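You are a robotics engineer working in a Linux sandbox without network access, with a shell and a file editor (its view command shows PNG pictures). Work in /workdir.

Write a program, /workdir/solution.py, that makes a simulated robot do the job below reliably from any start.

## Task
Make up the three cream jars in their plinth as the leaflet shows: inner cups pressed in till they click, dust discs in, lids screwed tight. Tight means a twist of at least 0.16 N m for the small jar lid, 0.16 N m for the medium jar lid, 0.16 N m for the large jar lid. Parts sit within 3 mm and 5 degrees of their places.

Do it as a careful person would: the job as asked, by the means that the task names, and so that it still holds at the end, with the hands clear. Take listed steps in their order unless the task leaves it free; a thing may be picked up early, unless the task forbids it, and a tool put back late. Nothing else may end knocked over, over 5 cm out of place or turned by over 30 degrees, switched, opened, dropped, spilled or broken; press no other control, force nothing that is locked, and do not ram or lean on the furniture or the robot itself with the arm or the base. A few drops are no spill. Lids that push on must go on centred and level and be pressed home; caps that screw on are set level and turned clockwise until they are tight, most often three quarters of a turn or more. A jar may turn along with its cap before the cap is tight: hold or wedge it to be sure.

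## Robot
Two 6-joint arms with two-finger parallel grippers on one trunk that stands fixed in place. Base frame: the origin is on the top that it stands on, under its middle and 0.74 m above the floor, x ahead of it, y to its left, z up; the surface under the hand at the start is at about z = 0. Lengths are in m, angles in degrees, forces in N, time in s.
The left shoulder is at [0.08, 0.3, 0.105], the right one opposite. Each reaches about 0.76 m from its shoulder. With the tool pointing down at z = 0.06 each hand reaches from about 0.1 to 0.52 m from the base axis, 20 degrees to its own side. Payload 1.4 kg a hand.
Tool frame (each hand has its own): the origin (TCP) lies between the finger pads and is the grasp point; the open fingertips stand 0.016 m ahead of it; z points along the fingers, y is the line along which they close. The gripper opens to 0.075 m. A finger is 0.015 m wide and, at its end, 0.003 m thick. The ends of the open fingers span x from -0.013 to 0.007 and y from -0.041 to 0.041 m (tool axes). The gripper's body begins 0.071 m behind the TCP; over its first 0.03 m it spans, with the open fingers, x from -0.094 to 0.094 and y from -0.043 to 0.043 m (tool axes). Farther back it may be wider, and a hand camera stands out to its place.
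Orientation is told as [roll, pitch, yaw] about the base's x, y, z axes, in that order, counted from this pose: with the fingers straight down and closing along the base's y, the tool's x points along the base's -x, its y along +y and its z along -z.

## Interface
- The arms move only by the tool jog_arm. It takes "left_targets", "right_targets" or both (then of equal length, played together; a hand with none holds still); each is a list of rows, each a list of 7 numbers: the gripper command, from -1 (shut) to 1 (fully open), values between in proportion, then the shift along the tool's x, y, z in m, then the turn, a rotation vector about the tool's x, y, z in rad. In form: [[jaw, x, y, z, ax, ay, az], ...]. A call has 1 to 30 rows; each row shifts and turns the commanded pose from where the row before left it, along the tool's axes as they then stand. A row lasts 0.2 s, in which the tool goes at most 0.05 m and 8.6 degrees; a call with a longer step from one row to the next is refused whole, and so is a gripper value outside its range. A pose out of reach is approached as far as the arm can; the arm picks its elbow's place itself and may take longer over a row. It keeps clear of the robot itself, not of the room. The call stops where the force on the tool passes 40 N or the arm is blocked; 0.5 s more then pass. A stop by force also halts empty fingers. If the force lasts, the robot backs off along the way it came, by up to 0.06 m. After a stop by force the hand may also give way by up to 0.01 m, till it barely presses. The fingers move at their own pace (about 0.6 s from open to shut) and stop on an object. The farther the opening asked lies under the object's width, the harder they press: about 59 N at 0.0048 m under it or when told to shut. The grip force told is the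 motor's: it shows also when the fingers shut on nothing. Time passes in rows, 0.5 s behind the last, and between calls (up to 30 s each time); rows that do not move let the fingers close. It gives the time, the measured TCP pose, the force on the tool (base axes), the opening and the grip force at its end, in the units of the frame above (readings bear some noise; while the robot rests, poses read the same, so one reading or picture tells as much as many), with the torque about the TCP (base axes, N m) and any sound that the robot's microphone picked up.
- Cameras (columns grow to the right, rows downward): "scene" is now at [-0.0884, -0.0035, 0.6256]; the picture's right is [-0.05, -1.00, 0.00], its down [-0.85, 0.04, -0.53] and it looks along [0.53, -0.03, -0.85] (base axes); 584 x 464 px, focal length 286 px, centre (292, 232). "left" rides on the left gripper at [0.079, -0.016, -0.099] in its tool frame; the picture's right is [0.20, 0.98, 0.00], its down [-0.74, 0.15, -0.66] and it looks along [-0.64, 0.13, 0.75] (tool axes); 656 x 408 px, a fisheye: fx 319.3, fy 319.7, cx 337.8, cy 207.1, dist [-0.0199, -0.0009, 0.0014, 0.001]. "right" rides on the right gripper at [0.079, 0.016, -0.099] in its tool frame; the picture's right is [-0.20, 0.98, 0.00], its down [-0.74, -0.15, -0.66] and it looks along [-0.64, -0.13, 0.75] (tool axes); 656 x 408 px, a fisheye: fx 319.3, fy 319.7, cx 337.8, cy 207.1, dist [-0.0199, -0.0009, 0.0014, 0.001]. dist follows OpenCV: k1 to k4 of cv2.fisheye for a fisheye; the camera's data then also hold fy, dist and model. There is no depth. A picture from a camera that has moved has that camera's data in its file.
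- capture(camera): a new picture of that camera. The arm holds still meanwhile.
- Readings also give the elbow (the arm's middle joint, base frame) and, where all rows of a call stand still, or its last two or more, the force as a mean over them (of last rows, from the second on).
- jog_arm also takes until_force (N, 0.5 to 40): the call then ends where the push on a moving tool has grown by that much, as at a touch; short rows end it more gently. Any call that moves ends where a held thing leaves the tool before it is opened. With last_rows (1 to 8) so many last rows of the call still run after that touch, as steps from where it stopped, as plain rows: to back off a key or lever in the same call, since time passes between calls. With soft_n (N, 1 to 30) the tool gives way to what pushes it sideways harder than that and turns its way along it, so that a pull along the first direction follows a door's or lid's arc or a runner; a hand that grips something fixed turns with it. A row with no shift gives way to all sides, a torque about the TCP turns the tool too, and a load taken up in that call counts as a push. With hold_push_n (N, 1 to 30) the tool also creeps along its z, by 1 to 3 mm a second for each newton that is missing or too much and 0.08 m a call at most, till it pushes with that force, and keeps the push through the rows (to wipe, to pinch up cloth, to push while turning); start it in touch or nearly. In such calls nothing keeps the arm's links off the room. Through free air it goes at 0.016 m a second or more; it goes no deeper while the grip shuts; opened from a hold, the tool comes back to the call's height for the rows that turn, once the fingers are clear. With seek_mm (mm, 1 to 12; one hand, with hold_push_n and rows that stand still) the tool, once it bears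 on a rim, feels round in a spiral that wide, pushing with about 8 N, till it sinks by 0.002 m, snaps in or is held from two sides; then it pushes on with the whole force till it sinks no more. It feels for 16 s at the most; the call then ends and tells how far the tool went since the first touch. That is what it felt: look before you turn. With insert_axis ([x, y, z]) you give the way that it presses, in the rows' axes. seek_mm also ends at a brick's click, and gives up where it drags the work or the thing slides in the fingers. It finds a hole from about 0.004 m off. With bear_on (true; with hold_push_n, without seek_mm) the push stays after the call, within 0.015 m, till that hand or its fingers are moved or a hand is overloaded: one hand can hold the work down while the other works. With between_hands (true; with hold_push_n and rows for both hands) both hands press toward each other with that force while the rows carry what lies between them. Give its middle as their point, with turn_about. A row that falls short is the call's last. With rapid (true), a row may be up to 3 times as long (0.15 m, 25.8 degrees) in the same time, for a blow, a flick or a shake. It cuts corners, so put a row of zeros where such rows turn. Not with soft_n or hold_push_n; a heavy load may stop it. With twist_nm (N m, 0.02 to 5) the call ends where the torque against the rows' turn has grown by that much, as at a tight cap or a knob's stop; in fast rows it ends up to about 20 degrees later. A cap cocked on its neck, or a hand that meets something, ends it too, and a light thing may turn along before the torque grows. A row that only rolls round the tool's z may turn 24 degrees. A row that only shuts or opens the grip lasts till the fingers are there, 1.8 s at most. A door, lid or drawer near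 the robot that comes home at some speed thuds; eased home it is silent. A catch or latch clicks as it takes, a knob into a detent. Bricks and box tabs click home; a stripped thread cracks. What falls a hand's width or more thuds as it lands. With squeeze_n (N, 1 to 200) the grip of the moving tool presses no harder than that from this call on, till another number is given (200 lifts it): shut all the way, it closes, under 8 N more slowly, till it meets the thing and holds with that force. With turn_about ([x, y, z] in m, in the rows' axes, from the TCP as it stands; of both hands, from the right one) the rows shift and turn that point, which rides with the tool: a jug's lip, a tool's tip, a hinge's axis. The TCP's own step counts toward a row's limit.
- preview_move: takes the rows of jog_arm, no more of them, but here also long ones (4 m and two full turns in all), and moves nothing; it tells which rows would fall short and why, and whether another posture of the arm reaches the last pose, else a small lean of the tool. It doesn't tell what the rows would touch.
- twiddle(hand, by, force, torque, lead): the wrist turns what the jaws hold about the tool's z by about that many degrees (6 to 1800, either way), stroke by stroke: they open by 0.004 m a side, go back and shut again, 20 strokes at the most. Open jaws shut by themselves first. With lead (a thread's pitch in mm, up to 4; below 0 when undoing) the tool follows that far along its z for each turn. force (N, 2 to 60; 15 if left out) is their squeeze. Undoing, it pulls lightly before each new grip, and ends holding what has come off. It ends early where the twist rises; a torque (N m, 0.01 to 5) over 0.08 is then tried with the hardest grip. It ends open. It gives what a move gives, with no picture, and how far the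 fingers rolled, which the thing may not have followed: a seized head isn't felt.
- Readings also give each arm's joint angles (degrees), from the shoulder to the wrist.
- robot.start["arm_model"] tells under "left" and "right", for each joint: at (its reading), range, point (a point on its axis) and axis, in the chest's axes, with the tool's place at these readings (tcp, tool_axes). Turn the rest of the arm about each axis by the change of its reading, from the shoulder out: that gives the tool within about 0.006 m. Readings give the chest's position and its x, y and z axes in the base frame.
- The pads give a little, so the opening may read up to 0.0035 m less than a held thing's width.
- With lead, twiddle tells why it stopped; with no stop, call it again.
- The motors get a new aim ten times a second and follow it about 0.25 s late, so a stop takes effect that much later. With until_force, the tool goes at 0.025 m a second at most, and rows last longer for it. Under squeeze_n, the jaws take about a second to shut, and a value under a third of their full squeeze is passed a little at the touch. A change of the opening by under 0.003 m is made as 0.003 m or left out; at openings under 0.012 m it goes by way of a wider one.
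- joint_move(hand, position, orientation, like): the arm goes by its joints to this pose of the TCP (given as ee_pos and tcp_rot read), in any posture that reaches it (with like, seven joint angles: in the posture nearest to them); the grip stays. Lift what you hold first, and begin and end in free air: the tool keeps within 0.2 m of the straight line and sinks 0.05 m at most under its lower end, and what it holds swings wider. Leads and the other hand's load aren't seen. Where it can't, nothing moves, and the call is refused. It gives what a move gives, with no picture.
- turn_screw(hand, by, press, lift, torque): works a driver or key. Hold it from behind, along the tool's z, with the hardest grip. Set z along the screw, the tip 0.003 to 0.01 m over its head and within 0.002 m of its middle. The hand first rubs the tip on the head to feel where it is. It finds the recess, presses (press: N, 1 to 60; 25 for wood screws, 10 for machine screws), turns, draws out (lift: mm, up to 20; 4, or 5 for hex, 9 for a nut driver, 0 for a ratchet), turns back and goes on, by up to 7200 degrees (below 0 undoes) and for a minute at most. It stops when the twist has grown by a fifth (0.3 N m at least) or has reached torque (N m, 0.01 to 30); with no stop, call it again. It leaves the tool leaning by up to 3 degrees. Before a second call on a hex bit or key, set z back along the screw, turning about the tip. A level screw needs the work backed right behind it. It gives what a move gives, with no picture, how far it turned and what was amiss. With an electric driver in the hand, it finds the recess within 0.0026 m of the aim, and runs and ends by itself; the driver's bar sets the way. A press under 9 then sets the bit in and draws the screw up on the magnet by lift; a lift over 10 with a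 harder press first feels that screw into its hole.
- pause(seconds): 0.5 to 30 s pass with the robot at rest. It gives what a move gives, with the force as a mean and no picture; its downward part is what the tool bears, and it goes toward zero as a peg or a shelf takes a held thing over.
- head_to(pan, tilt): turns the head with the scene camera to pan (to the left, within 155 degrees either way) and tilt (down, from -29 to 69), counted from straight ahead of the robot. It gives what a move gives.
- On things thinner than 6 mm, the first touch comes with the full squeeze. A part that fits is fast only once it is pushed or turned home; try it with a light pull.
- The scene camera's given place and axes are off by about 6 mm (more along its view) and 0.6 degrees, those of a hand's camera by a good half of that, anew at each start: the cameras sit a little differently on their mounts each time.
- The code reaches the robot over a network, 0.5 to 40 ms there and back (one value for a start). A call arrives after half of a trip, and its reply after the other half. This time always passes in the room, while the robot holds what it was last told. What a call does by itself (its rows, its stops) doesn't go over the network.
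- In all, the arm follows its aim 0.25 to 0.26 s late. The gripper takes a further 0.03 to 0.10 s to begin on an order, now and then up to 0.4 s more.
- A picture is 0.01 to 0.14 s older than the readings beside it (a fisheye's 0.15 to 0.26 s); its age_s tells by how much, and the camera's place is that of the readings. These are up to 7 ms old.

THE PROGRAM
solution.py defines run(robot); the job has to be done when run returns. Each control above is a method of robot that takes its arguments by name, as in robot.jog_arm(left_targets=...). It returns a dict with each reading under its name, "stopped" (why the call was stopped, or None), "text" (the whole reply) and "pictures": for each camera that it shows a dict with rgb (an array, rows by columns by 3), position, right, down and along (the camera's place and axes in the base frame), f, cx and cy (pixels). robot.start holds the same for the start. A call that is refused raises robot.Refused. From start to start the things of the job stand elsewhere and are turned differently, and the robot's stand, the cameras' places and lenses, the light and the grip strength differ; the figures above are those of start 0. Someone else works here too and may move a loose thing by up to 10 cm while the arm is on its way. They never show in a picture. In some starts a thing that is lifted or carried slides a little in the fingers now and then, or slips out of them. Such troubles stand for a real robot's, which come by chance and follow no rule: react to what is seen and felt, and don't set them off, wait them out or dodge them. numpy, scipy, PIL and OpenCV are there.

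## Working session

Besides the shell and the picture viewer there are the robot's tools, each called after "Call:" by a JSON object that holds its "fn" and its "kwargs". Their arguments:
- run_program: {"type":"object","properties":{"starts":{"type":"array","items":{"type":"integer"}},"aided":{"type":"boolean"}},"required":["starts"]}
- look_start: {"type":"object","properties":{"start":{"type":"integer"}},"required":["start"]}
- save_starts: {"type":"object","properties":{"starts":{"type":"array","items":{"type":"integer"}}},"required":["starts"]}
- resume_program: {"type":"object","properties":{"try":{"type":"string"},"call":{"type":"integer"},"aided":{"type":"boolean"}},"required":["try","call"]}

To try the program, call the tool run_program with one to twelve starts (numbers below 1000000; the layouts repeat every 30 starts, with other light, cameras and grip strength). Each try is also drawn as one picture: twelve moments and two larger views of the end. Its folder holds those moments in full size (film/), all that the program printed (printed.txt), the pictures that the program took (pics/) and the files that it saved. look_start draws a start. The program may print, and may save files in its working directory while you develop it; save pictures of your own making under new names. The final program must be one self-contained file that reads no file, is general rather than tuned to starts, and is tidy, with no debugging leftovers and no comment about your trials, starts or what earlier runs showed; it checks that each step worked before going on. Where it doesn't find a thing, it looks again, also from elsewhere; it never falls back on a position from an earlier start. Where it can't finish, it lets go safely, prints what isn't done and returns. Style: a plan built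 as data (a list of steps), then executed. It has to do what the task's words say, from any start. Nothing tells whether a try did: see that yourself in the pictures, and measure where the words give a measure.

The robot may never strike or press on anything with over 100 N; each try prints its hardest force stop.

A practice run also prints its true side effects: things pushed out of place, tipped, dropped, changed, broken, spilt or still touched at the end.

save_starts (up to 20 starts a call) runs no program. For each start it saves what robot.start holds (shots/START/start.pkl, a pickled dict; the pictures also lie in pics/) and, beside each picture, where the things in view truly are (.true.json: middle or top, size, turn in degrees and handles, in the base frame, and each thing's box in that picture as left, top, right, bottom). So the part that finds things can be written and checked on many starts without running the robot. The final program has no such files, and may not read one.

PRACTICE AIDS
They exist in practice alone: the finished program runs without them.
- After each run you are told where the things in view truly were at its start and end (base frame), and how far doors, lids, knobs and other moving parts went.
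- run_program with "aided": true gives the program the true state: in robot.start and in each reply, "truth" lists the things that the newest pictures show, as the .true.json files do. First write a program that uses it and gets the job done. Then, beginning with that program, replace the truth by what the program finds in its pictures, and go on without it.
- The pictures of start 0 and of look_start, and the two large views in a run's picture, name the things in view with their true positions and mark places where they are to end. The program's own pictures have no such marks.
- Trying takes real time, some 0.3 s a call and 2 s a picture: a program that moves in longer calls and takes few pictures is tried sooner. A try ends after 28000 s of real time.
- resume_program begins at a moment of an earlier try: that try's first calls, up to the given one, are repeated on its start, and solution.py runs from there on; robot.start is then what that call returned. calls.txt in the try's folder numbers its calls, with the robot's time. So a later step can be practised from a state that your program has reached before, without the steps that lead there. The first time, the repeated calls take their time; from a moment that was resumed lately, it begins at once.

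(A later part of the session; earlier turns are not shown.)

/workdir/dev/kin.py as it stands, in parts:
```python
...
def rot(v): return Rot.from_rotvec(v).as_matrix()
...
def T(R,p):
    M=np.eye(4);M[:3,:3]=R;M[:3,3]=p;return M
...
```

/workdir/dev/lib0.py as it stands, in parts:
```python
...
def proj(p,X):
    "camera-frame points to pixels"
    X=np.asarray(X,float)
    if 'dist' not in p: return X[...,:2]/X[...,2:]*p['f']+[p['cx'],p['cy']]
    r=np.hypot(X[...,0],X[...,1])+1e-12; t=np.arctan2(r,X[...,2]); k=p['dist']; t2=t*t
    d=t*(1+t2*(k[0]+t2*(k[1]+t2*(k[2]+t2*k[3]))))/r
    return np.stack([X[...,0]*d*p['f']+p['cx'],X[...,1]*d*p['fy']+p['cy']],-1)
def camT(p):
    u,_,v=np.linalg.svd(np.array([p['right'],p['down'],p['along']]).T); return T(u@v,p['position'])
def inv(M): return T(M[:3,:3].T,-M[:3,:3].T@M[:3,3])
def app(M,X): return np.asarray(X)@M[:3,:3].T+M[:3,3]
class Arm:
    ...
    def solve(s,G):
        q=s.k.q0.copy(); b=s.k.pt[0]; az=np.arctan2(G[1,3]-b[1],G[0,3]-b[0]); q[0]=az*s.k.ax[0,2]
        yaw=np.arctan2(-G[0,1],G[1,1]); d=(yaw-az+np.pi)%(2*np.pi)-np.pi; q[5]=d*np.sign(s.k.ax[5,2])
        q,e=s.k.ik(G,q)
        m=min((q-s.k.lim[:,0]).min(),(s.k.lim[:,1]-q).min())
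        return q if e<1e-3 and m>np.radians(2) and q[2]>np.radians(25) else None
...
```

View /tmp/a.png

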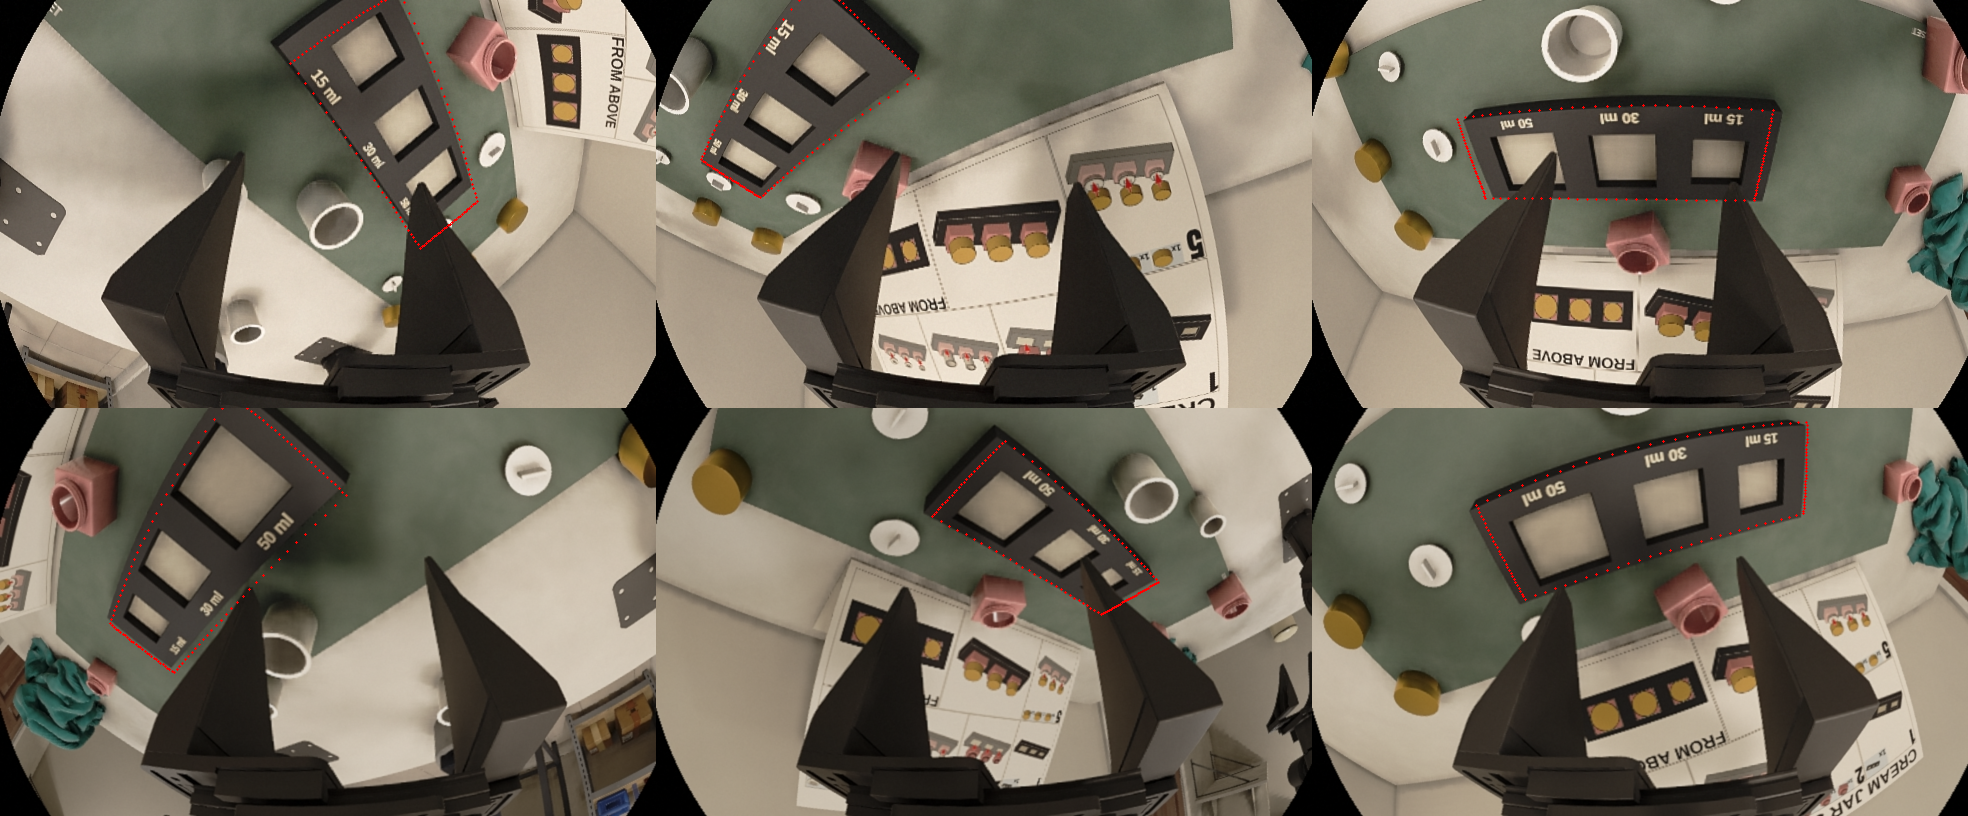

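View /tmp/b.png

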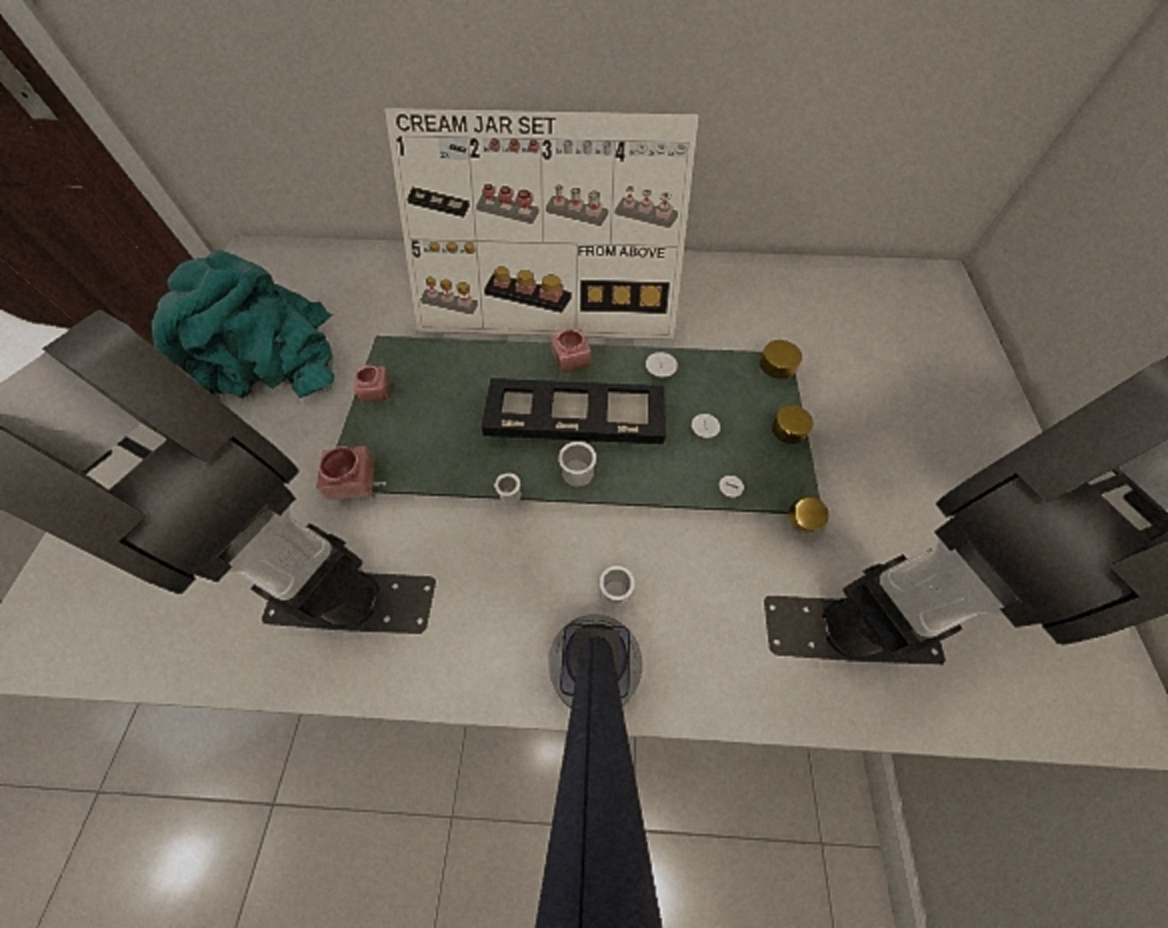

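```bash
cd /workdir/dev; cat > fit0.py <<'E'
from lib0 import *
from scipy.optimize import least_squares
def sample(img,uv):
    sh=uv.shape[:-1];m=uv.reshape(-1,uv.shape[-2],2).astype(np.float32)
    from scipy.ndimage import map_coordinates
    return np.stack([map_coordinates(img[...,c],[uv[...,1],uv[...,0]],order=1,mode='nearest') for c in range(img.shape[2])],-1)
def seg(a,b,n):
    a=np.array(a,float);b=np.array(b,float);t=(np.arange(n)+.7)/(n+.4)
    return a+(b-a)*t[:,None],np.tile((b-a)/np.linalg.norm(b-a),(n,1))
def rect(cx,cy,hx,hy,z,nx,ny):
    c=[(cx+hx,cy+hy,z),(cx-hx,cy+hy,z),(cx-hx,cy-hy,z),(cx+hx,cy-hy,z)]
    S=[seg(c[i],c[(i+1)%4],(nx,ny)[i%2]) for i in range(4)]
    X=np.vstack([s[0] for s in S]);D=np.vstack([s[1] for s in S])
    return X,D,np.cross(D,[0,0,1])
def normals(p,M,X,D):
    u=proj(p,app(M,X));t=proj(p,app(M,X+1e-4*D))-u;t/=np.linalg.norm(t,axis=1)[:,None]+1e-12
    return u,np.c_[t[:,1],-t[:,0]]
def measure(img,u,n,L,pol=None):
    s=np.arange(-L-1,L+1.01,.5);t=np.c_[-n[:,1],n[:,0]]
    pr=sum(sample(img,(u+k*t)[:,None]+s[None,:,None]*n[:,None]) for k in(-1,0,1))/3
    g=pr[:,2:]-pr[:,:-2];s=s[1:-1]
    m=np.linalg.norm(g,axis=2)
    if pol is not None: m=np.where((pol[:,None]*g.sum(2)>=0),m,0)
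    pk=np.zeros_like(m);pk[:,1:-1]=m[:,1:-1]*((m[:,1:-1]>=m[:,:-2])&(m[:,1:-1]>=m[:,2:]))
    i=np.argmax(np.sqrt(pk)*np.exp(-.5*(s/L)**2),1).clip(2,len(s)-3);a=np.arange(len(u))
    w=np.stack([m[a,i+k] for k in range(-2,3)],1);w=np.maximum(w-.4*m[a,i][:,None],0)+1e-9
    return s[i]+.5*(w@np.arange(-2,3))/w.sum(1),pk[a,i]
def fingers(log):
    g=np.stack([e['pic']['rgb'].max(2) for e in log]);m=(np.percentile(g,80,axis=0)<95).astype(np.uint8)
    m=cv2.morphologyEx(m,cv2.MORPH_OPEN,np.ones((3,3)))
    return cv2.dilate(m,np.ones((11,11)))>0
def ok(mask,u):
    k=(u[:,0]>4)&(u[:,0]<651)&(u[:,1]>4)&(u[:,1]<403);i=np.round(u).astype(int)
    return k&~mask[i[:,1].clip(0,407),i[:,0].clip(0,655)]
def ex(x): return T(rot(x[3:6]),x[:3])
def plinth(g,c):
    "g: hx hy h | px y0 y1 y2 s0 s1 s2 depth ; c camera in the plinth frame (origin top middle)"
    out=[]
    X,D,N=rect(0,0,g[0],g[1],0,10,30);fr=((c-X)*N).sum(1)>0
    out.append((X,D,np.where(fr,-1,1),np.abs(((c-X)*N).sum(1))>.02))
    X,D,N=rect(0,0,g[0],g[1],-g[2],10,30);out.append((X,D,np.ones(len(X)),(((c-X)*N).sum(1)>.03)&False))
    for y,s in zip(g[4:7],g[7:10]):
        X,D,N=rect(g[3],y,s/2,s/2,0,10,10);d=((c-X)*N).sum(1)
        H=X+(X-c)*g[10]/c[2];ins=(np.abs(H[:,:2]-[g[3],y])<s/2-.002).all(1)
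        out.append((X,D,np.where(d>0,-1,1),((d>0)&ins)|(d*g[10]/c[2]<-.003)))
        X,D,N=rect(g[3],y,s/2,s/2,-g[10],10,10);d=((c-X)*N).sum(1)
        H=X+(c-X)*g[10]/(c[2]+g[10]);ins=(np.abs(H[:,:2]-[g[3],y])<s/2-.002).all(1)
        out.append((X,D,-np.ones(len(X)),ins&(d<0)))
    return [np.concatenate(a) for a in zip(*out)]
def fitpl(e,M,g,mask,Ls=(10,6,4,3,2,2),coarse=True):
    p=e['pic'];img=p['rgb'].astype(np.float32)
    if coarse:
        X,D,pol,v=plinth(g,inv(M)[:3,3]);u,n=normals(p,M,X[v],D[v]);pol=pol[v]
        gr=cv2.GaussianBlur(img.mean(2),(0,0),2.5);gx=cv2.Sobel(gr,-1,1,0)*~mask;gy=cv2.Sobel(gr,-1,0,1)*~mask
        sh=np.mgrid[-36:37:2,-36:37:2].reshape(2,-1).T
        U=np.round(u[None]+sh[:,None]).astype(int);x=U[...,0].clip(0,655);y=U[...,1].clip(0,407)
        sc=((gx[y,x]*n[:,0]+gy[y,x]*n[:,1])*pol*(pol<0)).clip(-50,80).sum(1);b=sh[sc.argmax()]
        u0=proj(p,M[:3,3]);M=T(rot(least_squares(lambda w:np.r_[proj(p,rot(w)@M[:3,3])-u0-b,100*w@M[:3,3]],np.zeros(3)).x),[0,0,0])@M
    for L in Ls:
        X,D,pol,v=plinth(g,inv(M)[:3,3]);u,n=normals(p,M,X,D);v=v&ok(mask,u)
        d,m=measure(img,u,n,L,pol);v=v&(m>6);w=u+d[:,None]*n
        r=least_squares(lambda x:np.r_[((proj(p,app(M@ex(x),X[v]))-w[v])*n[v]).sum(1),x[:3]*20,x[3:]*5],np.zeros(6),loss='cauchy',f_scale=L/5)
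        M=M@ex(r.x)
    return M,v,w,n,pol,r.fun[:-6]
if __name__=='__main__':
    g=np.array([.044,.128,.024,.005,.082,.006,-.078,.044,.052,.060,.012])
    V=[]
    for s in (0,1,4,8):
        d=pickle.load(open(f'../runs/005_start{s}/log.pkl','rb'));pl=[t for t in d['start']['truth'] if t['name']=='jar plinth'][0]['centre']
        P=T(np.eye(3),[pl[0],pl[1],.032])
        for side in('left','right'):
            log=[e for e in d['log'] if e['side']==side];mask=fingers(log)
            for e in log: V.append(dict(s=s,e=e,mask=mask,P=P,M=inv(camT(e['pic']))@P))
    for it in range(4):
        sub=V[::4] if it<3 else V
        for v in sub:
            v['M1'],v['v'],v['w'],v['n'],v['pol'],v['r']=fitpl(v['e'],v['M'],g,v['mask'])
        good=[v for v in sub if np.median(np.abs(v['r']))<(1.2,.6,.4,.4)[it]][:60]
        print(len(good),len(sub),np.median([np.median(np.abs(v['r'])) for v in sub]))
        def f(x):
            gg=x[:11];o=[]
            for i,v in enumerate(good):
                X=plinth(gg,np.array([0,0,.2]))[0];k=v['v']
                o.append(((proj(v['e']['pic'],app(v['M1']@ex(x[14+6*i:20+6*i]),X[k]))+x[12:14]*0-v['w'][k])*v['n'][k]).sum(1)+x[11]*v['pol'][k])
            return np.concatenate(o+[(gg[[0,1,2]]-[.044,.128,.024])*[1e3,1e6,1e4]])
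        from scipy.sparse import lil_matrix
        nn=[v['v'].sum() for v in good];S=lil_matrix((sum(nn)+3,14+6*len(good)));S[:,:12]=1;a=0
        for i,k in enumerate(nn):S[a:a+k,14+6*i:20+6*i]=1;a+=k
        r=least_squares(f,np.r_[g,0,0,0,np.zeros(6*len(good))],jac_sparsity=S,loss='soft_l1',f_scale=.3,x_scale='jac',max_nfev=30)
        g=r.x[:11];print(np.round(g*1000,2),r.x[11],np.median(np.abs(r.fun)))
    pickle.dump([dict(s=v['s'],side=v['e']['side'],q=v['e']['q'],pose=v['e']['pose'],F=v['e']['F'],cam=camT(v['e']['pic']),true=v['P']@inv(v['M1']),r=np.median(np.abs(v['r'])),n=v['v'].sum(),P=v['P']) for v in V],open('cal.pkl','wb'))
    ims=[]
    for v in V[3::35]:
        im=np.ascontiguousarray(v['e']['pic']['rgb'][...,::-1]);X=plinth(g,np.array([0,0,.2]))[0]
        for u in proj(v['e']['pic'],app(v['M1'],X[v['v']])): im[int(u[1]+.5),int(u[0]+.5)]=(0,0,255)
        ims.append(im)
    cv2.imwrite('/tmp/a.png',np.vstack([np.hstack(ims[:3]),np.hstack(ims[3:6])]))
E
time python3 fit0.py
```

```text
52 52 0.2512085669994608
[ 43.94 128.    24.     5.09  82.41   6.3  -78.06  44.86  52.22  59.81
  12.72] 0.2089358073244988 0.26502403981808287
48 52 0.2542103746857899
[ 43.88 128.    24.     5.11  82.71   6.62 -77.48  45.43  52.21  59.49
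  12.08] -0.22426224157859187 0.24243654664950892
42 52 0.22777018918936104
[ 43.88 128.    24.     5.07  82.89   6.75 -77.44  45.73  52.2   59.29
  13.72] 0.568095251126177 0.2068890353870692
60 208 0.23860786117148963
[ 44.   128.    24.     5.24  82.88   6.74 -77.21  46.03  52.27  59.15
  14.56] 0.19585551985343116 0.22489082200524274
real	1m2.175s
user	1m0.964s
sys	0m1.280s
```

```bash
cd /workdir/dev; cat >> fit0.py <<'E'
E
cat > ba.py <<'E'
import numpy as np
def bundle(res,g,views,nloc,iters=8,scale=.3,prior=None,eps=1e-6):
    "res(g,x,view)->residuals; Gauss-Newton with Schur complement"
    xs=[np.zeros(nloc) for _ in views];g=np.array(g,float)
    for it in range(iters):
        H=np.zeros((len(g),len(g)));b=np.zeros(len(g));keep=[];allr=[]
        for v,x in zip(views,xs):
            r=res(g,x,v);w=1/(1+(r/scale)**2);allr.append(r)
            A=np.stack([(res(g+eps*e,x,v)-r)/eps for e in np.eye(len(g))],1)
            B=np.stack([(res(g,x+eps*e,v)-r)/eps for e in np.eye(nloc)],1)
            C=np.linalg.inv(B.T@(w[:,None]*B)+1e-6*np.eye(nloc));E=A.T@(w[:,None]*B)
            H+=A.T@(w[:,None]*A)-E@C@E.T;b+=A.T@(w*r)-E@C@(B.T@(w*r));keep.append((C,E,B.T@(w*r)))
        if prior is not None:
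            H+=np.diag(prior[1]**-2.);b+=(g-prior[0])/prior[1]**2
        d=-np.linalg.solve(H+1e-9*np.eye(len(g)),b);g+=d
        for x,(C,E,c) in zip(xs,keep): x-=C@(c+E.T@d)
    return g,xs,np.median(np.abs(np.concatenate(allr))),np.sqrt(np.diag(np.linalg.inv(H+1e-9*np.eye(len(g)))))*scale
E
cat > fit1.py <<'E'
from fit0 import *
from ba import bundle
g=np.array([.044,.128,.024,.005,.082,.006,-.078,.044,.052,.060,.012])
V=[]
for s in (0,1,4,8):
    d=pickle.load(open(f'../runs/005_start{s}/log.pkl','rb'));pl=[t for t in d['start']['truth'] if t['name']=='jar plinth'][0]['centre']
    P=T(np.eye(3),[pl[0],pl[1],.032])
    for side in('left','right'):
        log=[e for e in d['log'] if e['side']==side];mask=fingers(log)
        for e in log: V.append(dict(s=s,e=e,mask=mask,P=P,M=inv(camT(e['pic']))@P))
def res(x,l,v):
    X=plinth(x[:11],np.array([0,0,.2]))[0];k=v['v']
    return ((proj(v['e']['pic'],app(v['M1']@ex(l),X[k]))+x[12:14]-v['w'][k])*v['n'][k]).sum(1)+x[11]*v['pol'][k]
x=np.r_[g,0,0,0]
for it in range(4):
    sub=V[::3] if it<3 else V
    for v in sub:
        v['M1'],v['v'],v['w'],v['n'],v['pol'],v['r']=fitpl(v['e'],v['M'],g,v['mask'])
    good=[v for v in sub if np.median(np.abs(v['r']))<(1.2,.6,.4,.4)[it]][::1 if it<3 else 3]
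    x,xs,m,sd=bundle(res,x,good,6,5,prior=(np.r_[.044,.128,.024,x[3:]],np.r_[1,1e-6,1e-3,np.ones(11)*10]))
    g=x[:11];print(len(good),np.round(g*1000,2),x[11:],m)
pickle.dump([dict(s=v['s'],side=v['e']['side'],q=v['e']['q'],pose=v['e']['pose'],F=v['e']['F'],cam=camT(v['e']['pic']),true=v['P']@inv(v['M1']),r=np.median(np.abs(v['r'])),n=v['v'].sum(),P=v['P']) for v in V],open('cal.pkl','wb'))
ims=[]
for v in sorted(V,key=lambda v:np.linalg.norm(v['M1'][:3,3]))[:8:2]:
    im=cv2.resize(v['e']['pic']['rgb'][:260,80:570,::-1],None,fx=2,fy=2,interpolation=cv2.INTER_CUBIC);X=plinth(g,np.array([0,0,.2]))[0]
    for u in proj(v['e']['pic'],app(v['M1'],X[v['v']])): cv2.circle(im,(int((u[0]-80)*2+1),int(u[1]*2+1)),1,(0,0,255),-1)
    ims.append(im)
cv2.imwrite('/tmp/a.png',np.vstack([np.hstack(ims[:2]),np.hstack(ims[2:4])]))
E
time python3 fit1.py
```

```text
70 [ 43.79 128.    24.     5.08  81.76   6.02 -77.93  44.3   51.98  59.71
  12.26] [ 0.06567066 -0.14167934 -0.73811206] 0.2157353664494368
69 [ 43.42 128.    24.     5.08  81.72   5.99 -77.81  44.51  51.87  59.49
  12.22] [-0.02363427  1.04535335 -0.11183118] 0.22798666048715893
53 [ 43.06 128.    24.     4.99  81.9    6.22 -77.74  44.54  51.91  59.73
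  12.24] [-0.01195199  1.969892   -0.68659098] 0.190597404723853
56 [ 42.89 128.    24.     4.86  81.27   5.8  -77.69  44.51  51.86  59.14
  12.79] [ 0.24552183  1.94592959 -2.35492894] 0.18662402123654492
real	0m54.816s
user	0m54.615s
sys	0m0.372s
```

View /tmp/a.png

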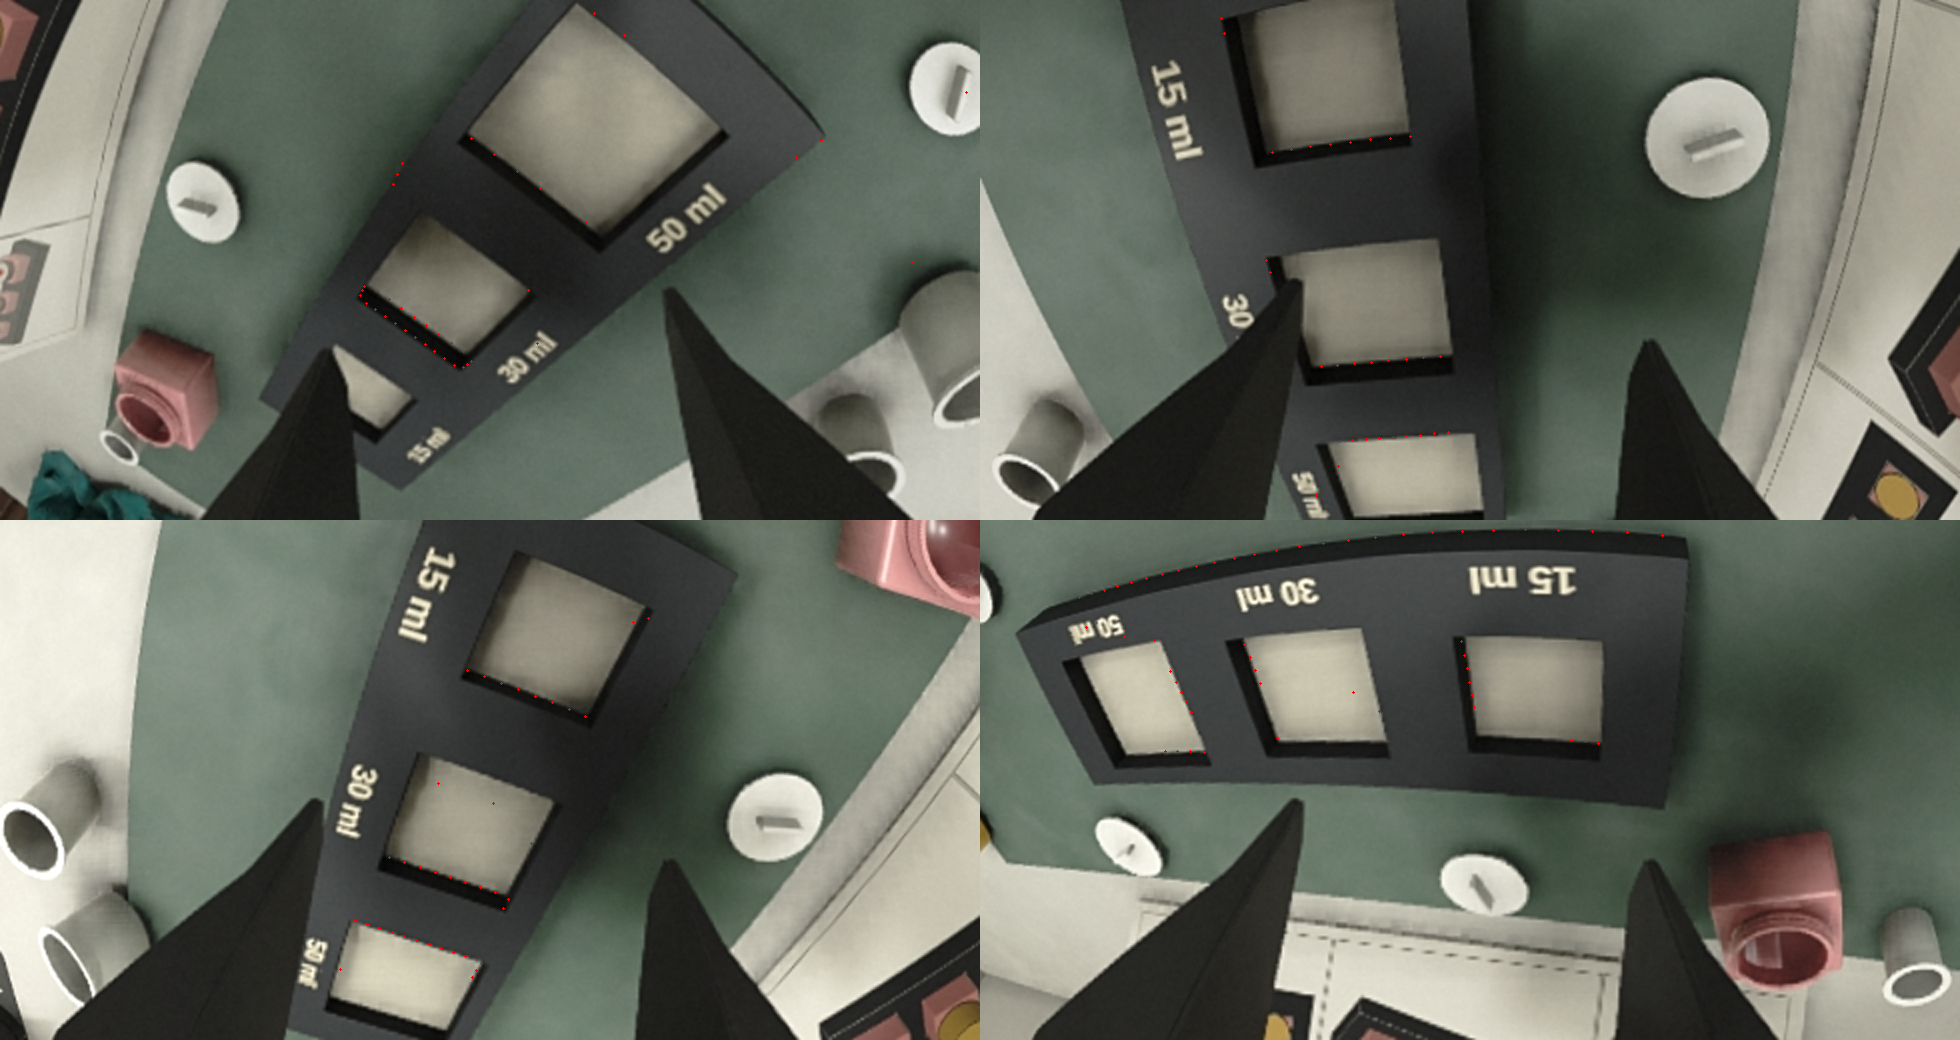

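```bash
cd /workdir/dev; sed -i 's/return u,np.c_\[t\[:,1\],-t\[:,0\]\]/return u,np.c_[-t[:,1],t[:,0]]/' fit0.py; time python3 fit1.py
```

```text
70 [ 44.05 128.    24.     4.97  83.98   7.94 -76.1   43.43  51.53  59.55
   9.27] [ 0.26194083  0.64801624 -0.0303189 ] 0.09079365684260646
70 [ 44.07 128.    24.     4.97  84.08   8.02 -76.07  43.44  51.54  59.59
   9.21] [0.26169053 0.58623956 0.00766932] 0.09241563450951368
70 [ 44.07 128.    24.     4.96  84.08   8.02 -76.07  43.44  51.54  59.59
   9.21] [ 0.26127477  0.59726435 -0.0231648 ] 0.09195558444807336
70 [ 44.07 128.    24.     4.96  84.08   8.02 -76.07  43.44  51.54  59.59
   9.21] [ 0.26158472  0.59316307 -0.02167597] 0.09205254757397446
real	0m52.542s
user	0m52.354s
sys	0m0.352s
```

View /tmp/a.png

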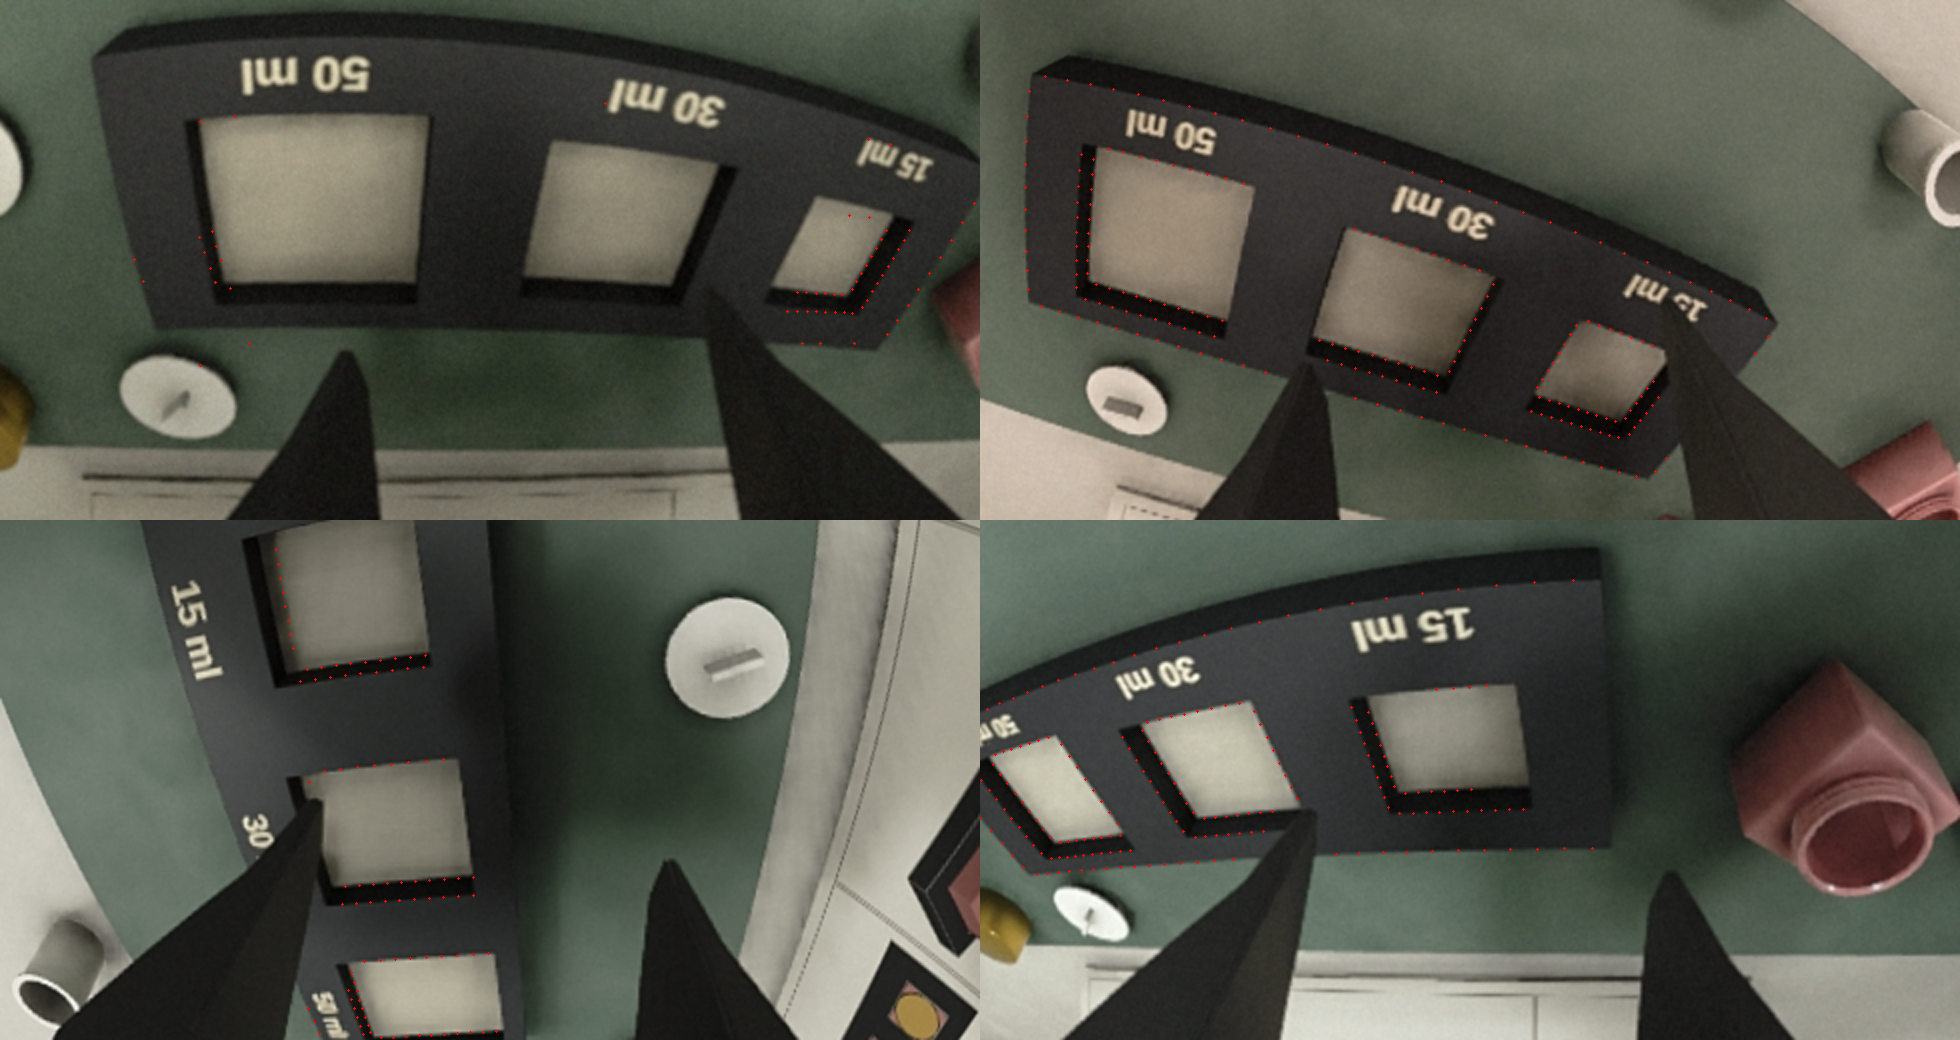

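```bash
cd /workdir/dev; cat > k1.py <<'E'
from fit0 import *
np.set_printoptions(precision=2,suppress=True,linewidth=200)
C=pickle.load(open('cal.pkl','rb'))
for s in (0,1,4,8):
    st=pickle.load(open(f'../runs/005_start{s}/log.pkl','rb'))['start']
    for side in('left','right'):
        k=Kin(st,side);D=[c for c in C if c['s']==s and c['side']==side and c['r']<.16 and c['n']>110]
        mount=inv(D[0]['pose'])@D[0]['cam']
        for c in D:
            c['q2'],_=k.ik(c['cam']@inv(mount),c['q'])
        def pred(x,c):
            M,P,A,Ms=k.fk(c['q2'],True)
            tau=np.einsum('ij,ij->i',A,np.cross(M[:3,3]-.1*M[:3,2]-P,[0,0,-1]))
            return k.fk(c['q2']+x[:6]+(np.r_[0,x[12:15],0,0]*(tau-[0,.3,.25,0,0,0]) if len(x)>12 else 0))@ex(x[6:12])@mount
        def f(x,pr=True):
            o=[]
            for c in D:
                E=inv(pred(x,c)@inv(mount))@c['true']@inv(mount);Pw=inv(c['true'])@c['P'];E2=inv(pred(x,c))@c['P']
                o.append(np.r_[(c['true'][:3,:3]@(Pw[:3,3]-E2[:3,3]))*1000,np.degrees(rv(c['true'][:3,:3]@pred(x,c)[:3,:3].T))*3])
            return np.r_[np.concatenate(o),x[6:9]/.004*.5,x[9:12]/.006*.5] if pr else np.array(o)/[1,1,1,3,3,3]
        print(s,side,len(D),'raw',np.sqrt((f(np.zeros(12),False)**2).mean(0)))
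        for n in(12,15):
            r=least_squares(f,np.zeros(n),loss='soft_l1',x_scale=.01)
            print('   q',np.degrees(r.x[:6]),'m',r.x[6:9]*1000,np.degrees(r.x[9:12]),'k',np.degrees(r.x[12:]),'rms',np.sqrt((f(r.x,False)**2).mean(0)))
        if s==0:
            for c,e in zip(D,f(r.x,False)):
                qt,_=k.ik(c['true']@inv(ex(r.x[6:12])@mount),c['q2'])
                print('      ',np.degrees(c['q2']).round(0),np.degrees(qt-c['q2']),e)
E
python3 k1.py
```

```text
0 left 16 raw [6.96 8.05 8.36 1.48 1.54 2.22]
   q [-2.04  0.45  0.96  0.49 -1.07 -3.81] m [-2.58  3.23 -4.52] [ 0.37 -0.08 -0.02] k [] rms [1.89 2.7  2.04 0.36 0.27 0.39]
   q [-1.9   0.75  0.47  0.83 -0.97 -3.72] m [-1.35  3.3  -2.73] [ 0.38 -0.08 -0.02] k [ 0.35 19.7  -7.77] rms [1.64 2.57 1.55 0.37 0.13 0.35]
       [ 63. -22. 120.  78.  97. -79.] [-2.36  0.46  0.8   0.46 -1.   -4.3 ] [-1.16  0.23 -0.36 -0.22 -0.11 -0.12]
       [ 64. -25. 118.  78.  98. -71.] [-2.53  0.37  0.86  0.49 -1.24 -4.62] [-0.19  0.61 -0.19 -0.26  0.03 -0.3 ]
       [ 69.  -6. 115.  69.  89. -61.] [-2.1   0.72  0.56  0.92 -0.68 -4.03] [-1.02 -2.25  1.72  0.42 -0.14 -0.1 ]
       [ 71. -25. 131.  65.  93. -54.] [-3.19  0.62  0.72  0.68 -1.23 -5.23] [-2.54 -0.98  1.35  0.04  0.08 -0.25]
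       [ 46.  17.  81.  75.  94. -16.] [-1.21  1.09 -0.54  1.24 -0.61 -3.37] [ 1.25  3.08 -0.21  0.24 -0.23 -0.31]
       [ 15.  11.  92.  73.  85. -13.] [-1.08  1.5  -1.48  1.53 -0.95 -3.18] [-1.61  5.38 -1.87 -0.02 -0.09 -0.29]
       [ 18. -23. 113.  72.  86.  -8.] [-1.97  1.37 -0.3   0.71 -1.45 -3.95] [-1.97  3.37 -3.49 -0.42 -0.06 -0.29]
       [44.  4. 92. 72. 85. -5.] [-1.7   1.06 -0.48  1.46 -0.56 -3.61] [-0.55 -0.63 -0.48  0.43 -0.1  -0.02]
       [71. 31. 65. 80. 96.  0.] [-1.61  1.09 -0.19  1.56 -0.37 -3.52] [ 0.48 -2.84  0.25  0.93 -0.28 -0.07]
       [ 74. -21. 112.  69.  97.   1.] [-2.86  0.12  1.17  0.82 -1.13 -5.08] [-2.44 -3.67  1.24  0.31 -0.17 -0.39]
       [32. 10. 85. 85. 91. 22.] [-1.4   0.89 -0.55  1.25 -0.5  -3.59] [ 0.76  0.56  0.88  0.43 -0.21 -0.38]
       [ 31. -10. 105.  75.  90.  24.] [-2.02  0.98 -0.15  1.01 -1.05 -4.36] [ 0.43  0.75 -0.45  0.02 -0.01 -0.53]
       [ 15. -19. 111.  77.  84.  29.] [-2.14  1.31  0.06  0.58 -1.37 -4.45] [-0.02  2.02  0.26 -0.26  0.11 -0.53]
       [ 20. -31. 125.  71.  85.  39.] [-3.45  1.56  0.34  0.24 -1.77 -5.52] [-2.83 -0.22 -0.26 -0.38  0.07 -0.38]
       [ 49.   4. 101.  59.  90.  76.] [-1.96  0.74  0.11  1.84 -0.91 -4.02] [ 0.5  -1.28 -3.76  0.28  0.08 -0.22]
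       [ 52. -38. 128.  71.  88.  78.] [-5.84  0.24  1.54  0.76 -2.26 -8.17] [-3.22 -4.55  0.86 -0.08 -0.06 -0.68]
0 right 19 raw [7.54 5.81 5.18 1.48 1.11 1.63]
   q [-0.52 -0.92  1.16 -0.55 -1.45  1.6 ] m [-2.19  5.   -3.29] [-0.24 -0.09 -0.02] k [] rms [1.18 1.13 2.13 0.41 0.29 0.28]
   q [-0.55 -0.92  1.06 -0.26 -1.44  1.57] m [-2.57  5.11 -1.78] [-0.27 -0.13 -0.02] k [ 1.8  -5.74  1.84] rms [1.23 0.95 1.75 0.41 0.32 0.29]
       [  42.  -23.  119.   76.   93. -113.] [-0.78 -1.01  0.62 -0.24 -1.49  1.45] [-1.7  -0.27 -1.45  0.13 -0.09 -0.1 ]
       [  49.  -23.  120.   69.   93. -101.] [-0.52 -1.02  0.77 -0.19 -1.36  1.54] [-0.14 -0.05  0.27 -0.09 -0.02  0.05]
       [ 44. -31. 122.  74.  93. -97.] [-0.41 -1.08  0.43  0.17 -1.42  1.38] [ 1.32 -0.9  -1.29 -0.08 -0.01  0.33]
       [ 47.  10.  95.  62.  89. -94.] [-0.22 -2.63  4.86 -4.22 -1.46  2.44] [ 0.53 -2.61  5.71  1.42 -1.03 -0.51]
       [ 60. -25. 126.  67.  88. -57.] [-0.61 -0.98  0.64  0.22 -1.27  1.43] [-0.3   1.16 -0.1  -0.36 -0.01  0.04]
       [ 74. -20. 111.  82.  90. -56.] [ 0.16 -0.87  0.9  -0.03 -1.05  2.24] [ 0.81  0.67  0.09 -0.43 -0.19 -0.  ]
       [ 78. -27. 117.  79.  92. -51.] [ 0.34 -0.81  0.65  0.32 -1.08  2.42] [ 1.74  1.62  0.31 -0.6  -0.07 -0.01]
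       [ 46.  -6. 104.  66.  87. -44.] [-0.55 -0.92  0.76  0.02 -1.34  1.28] [ 0.11  0.33 -0.23 -0.21 -0.03  0.26]
       [ 63.  -5. 114.  58.  92. -35.] [-0.7  -1.08  1.23 -0.17 -1.45  1.17] [ 0.05  0.96  1.02 -0.24  0.04  0.25]
       [ 20.   5. 106.  53.  88. -22.] [-0.82 -0.96  0.82 -0.33 -1.57  1.1 ] [-1.49  0.79 -1.39  0.11 -0.31  0.22]
       [ 37.  17.  86.  65.  90. -18.] [-0.68 -0.96  1.13 -0.42 -1.41  1.41] [-1.25  0.45 -0.42  0.06 -0.19  0.02]
       [ 71.  -6. 109.  59.  92.  -7.] [-0.48 -1.24  1.95 -0.77 -1.36  0.94] [ 0.38  0.13  2.98 -0.3  -0.18  0.65]
       [28. 12. 87. 82. 93.  8.] [-0.6  -1.11  1.06 -0.63 -1.38  1.59] [-3.38 -1.04 -2.36  0.25 -0.61 -0.06]
       [56. 25. 63. 73. 88. 27.] [-0.14 -0.97  1.69 -0.48 -0.96  1.69] [ 1.37  0.99  1.34 -0.44 -0.21  0.15]
       [49. 24. 69. 83. 94. 49.] [-0.31 -1.22  1.88 -0.81 -1.06  1.88] [-0.05  0.26  0.66 -0.1  -0.38 -0.09]
       [ 37. -22. 121.  68.  88.  54.] [-0.79 -1.09  0.99 -0.38 -1.49  0.87] [-0.1  -0.69 -0.29 -0.01 -0.16  0.45]
       [ 38. -25. 118.  73.  86.  55.] [-1.11 -1.12  1.02 -0.34 -1.55  0.8 ] [-1.21  0.59 -0.06 -0.01 -0.12  0.21]
       [ 34.  -3. 100.  70.  78.  61.] [-0.2  -1.22  1.05 -0.25 -1.13  1.54] [ 0.79 -0.4  -0.58 -0.16 -0.31  0.31]
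       [ 46. -34. 131.  71.  86.  82.] [-1.81 -1.15  1.16 -0.41 -1.82 -0.07] [-0.9   0.27  0.98  0.04 -0.01  0.42]
1 left 17 raw [2.56 8.83 4.77 1.29 2.42 1.25]
   q [ 1.63 -1.81  3.53 -4.28  0.22  0.1 ] m [ 0.38  4.84 -6.31] [-0.14  0.   -0.02] k [] rms [2.09 1.72 3.26 0.33 0.35 0.25]
   q [ 1.53 -1.69  3.74 -4.2   0.16  0.02] m [-0.87  3.93 -5.82] [-0.1   0.02 -0.02] k [ 6.49 -6.38  4.16] rms [1.78 1.94 0.88 0.31 0.47 0.26]
1 right 26 raw [4.66 6.64 2.42 0.76 1.03 0.19]
   q [ 0.95 -0.8   1.65 -1.79  0.03  0.58] m [-2.14 -0.38  0.34] [ 0.11 -0.4   0.  ] k [] rms [1.51 1.1  1.95 0.3  0.31 0.28]
   q [ 0.9  -0.9   1.76 -1.79 -0.03  0.57] m [-2.44 -0.44  0.81] [ 0.09 -0.39  0.  ] k [ 1.57 -3.22  2.44] rms [1.44 1.07 1.53 0.36 0.35 0.26]
4 left 24 raw [10.46  7.21  9.24  3.16  0.56  4.74]
   q [-0.78  1.12 -2.22  3.41  1.08 -5.63] m [0.55 0.29 5.35] [-0.   -0.01 -0.  ] k [] rms [1.84 2.01 2.28 0.23 0.18 0.29]
   q [-0.81  1.15 -2.41  3.43  1.03 -5.63] m [1.07 0.39 4.98] [-0.05 -0.01 -0.  ] k [ -2.46  12.12 -11.21] rms [1.7  2.   0.88 0.34 0.18 0.31]
4 right 17 raw [4.31 7.58 9.37 0.63 1.31 2.17]
   q [-0.99  0.06  0.67  0.05 -0.85  1.59] m [-3.29  2.58  3.26] [-0.17 -0.31 -0.01] k [] rms [1.36 1.72 1.09 0.16 0.18 0.28]
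   q [-1.01  0.02  0.53  0.12 -0.85  1.57] m [-2.96  2.72  3.56] [-0.17 -0.31 -0.01] k [-1.35  0.87  0.08] rms [1.3  1.71 0.92 0.19 0.18 0.28]
8 left 17 raw [2.88 7.52 9.85 1.31 1.15 0.86]
   q [-1.16  0.35  0.29  0.94 -0.45 -0.02] m [-3.65  1.23  3.77] [ 0.    0.08 -0.01] k [] rms [1.02 1.79 2.01 0.35 0.32 0.31]
   q [-1.08  0.3   0.07  1.14 -0.4   0.02] m [-3.4   1.42  4.86] [ 0.03  0.16 -0.01] k [ 0.23 11.2  -1.26] rms [0.81 1.84 1.81 0.38 0.26 0.28]
8 right 12 raw [ 9.62 13.99 13.34  4.2   1.38  2.03]
   q [-0.07  2.   -0.63  1.3   3.18 -2.4 ] m [-4.62 -2.2   1.56] [-0.13 -0.38  0.01] k [] rms [2.28 3.11 3.02 0.29 0.13 0.24]
   q [-0.15  1.51 -0.54  1.1   3.11 -2.51] m [-4.16 -2.12  0.94] [-0.09 -0.36  0.01] k [-5.62 10.99 -7.56] rms [2.24 3.1  1.33 0.38 0.23 0.22]
```

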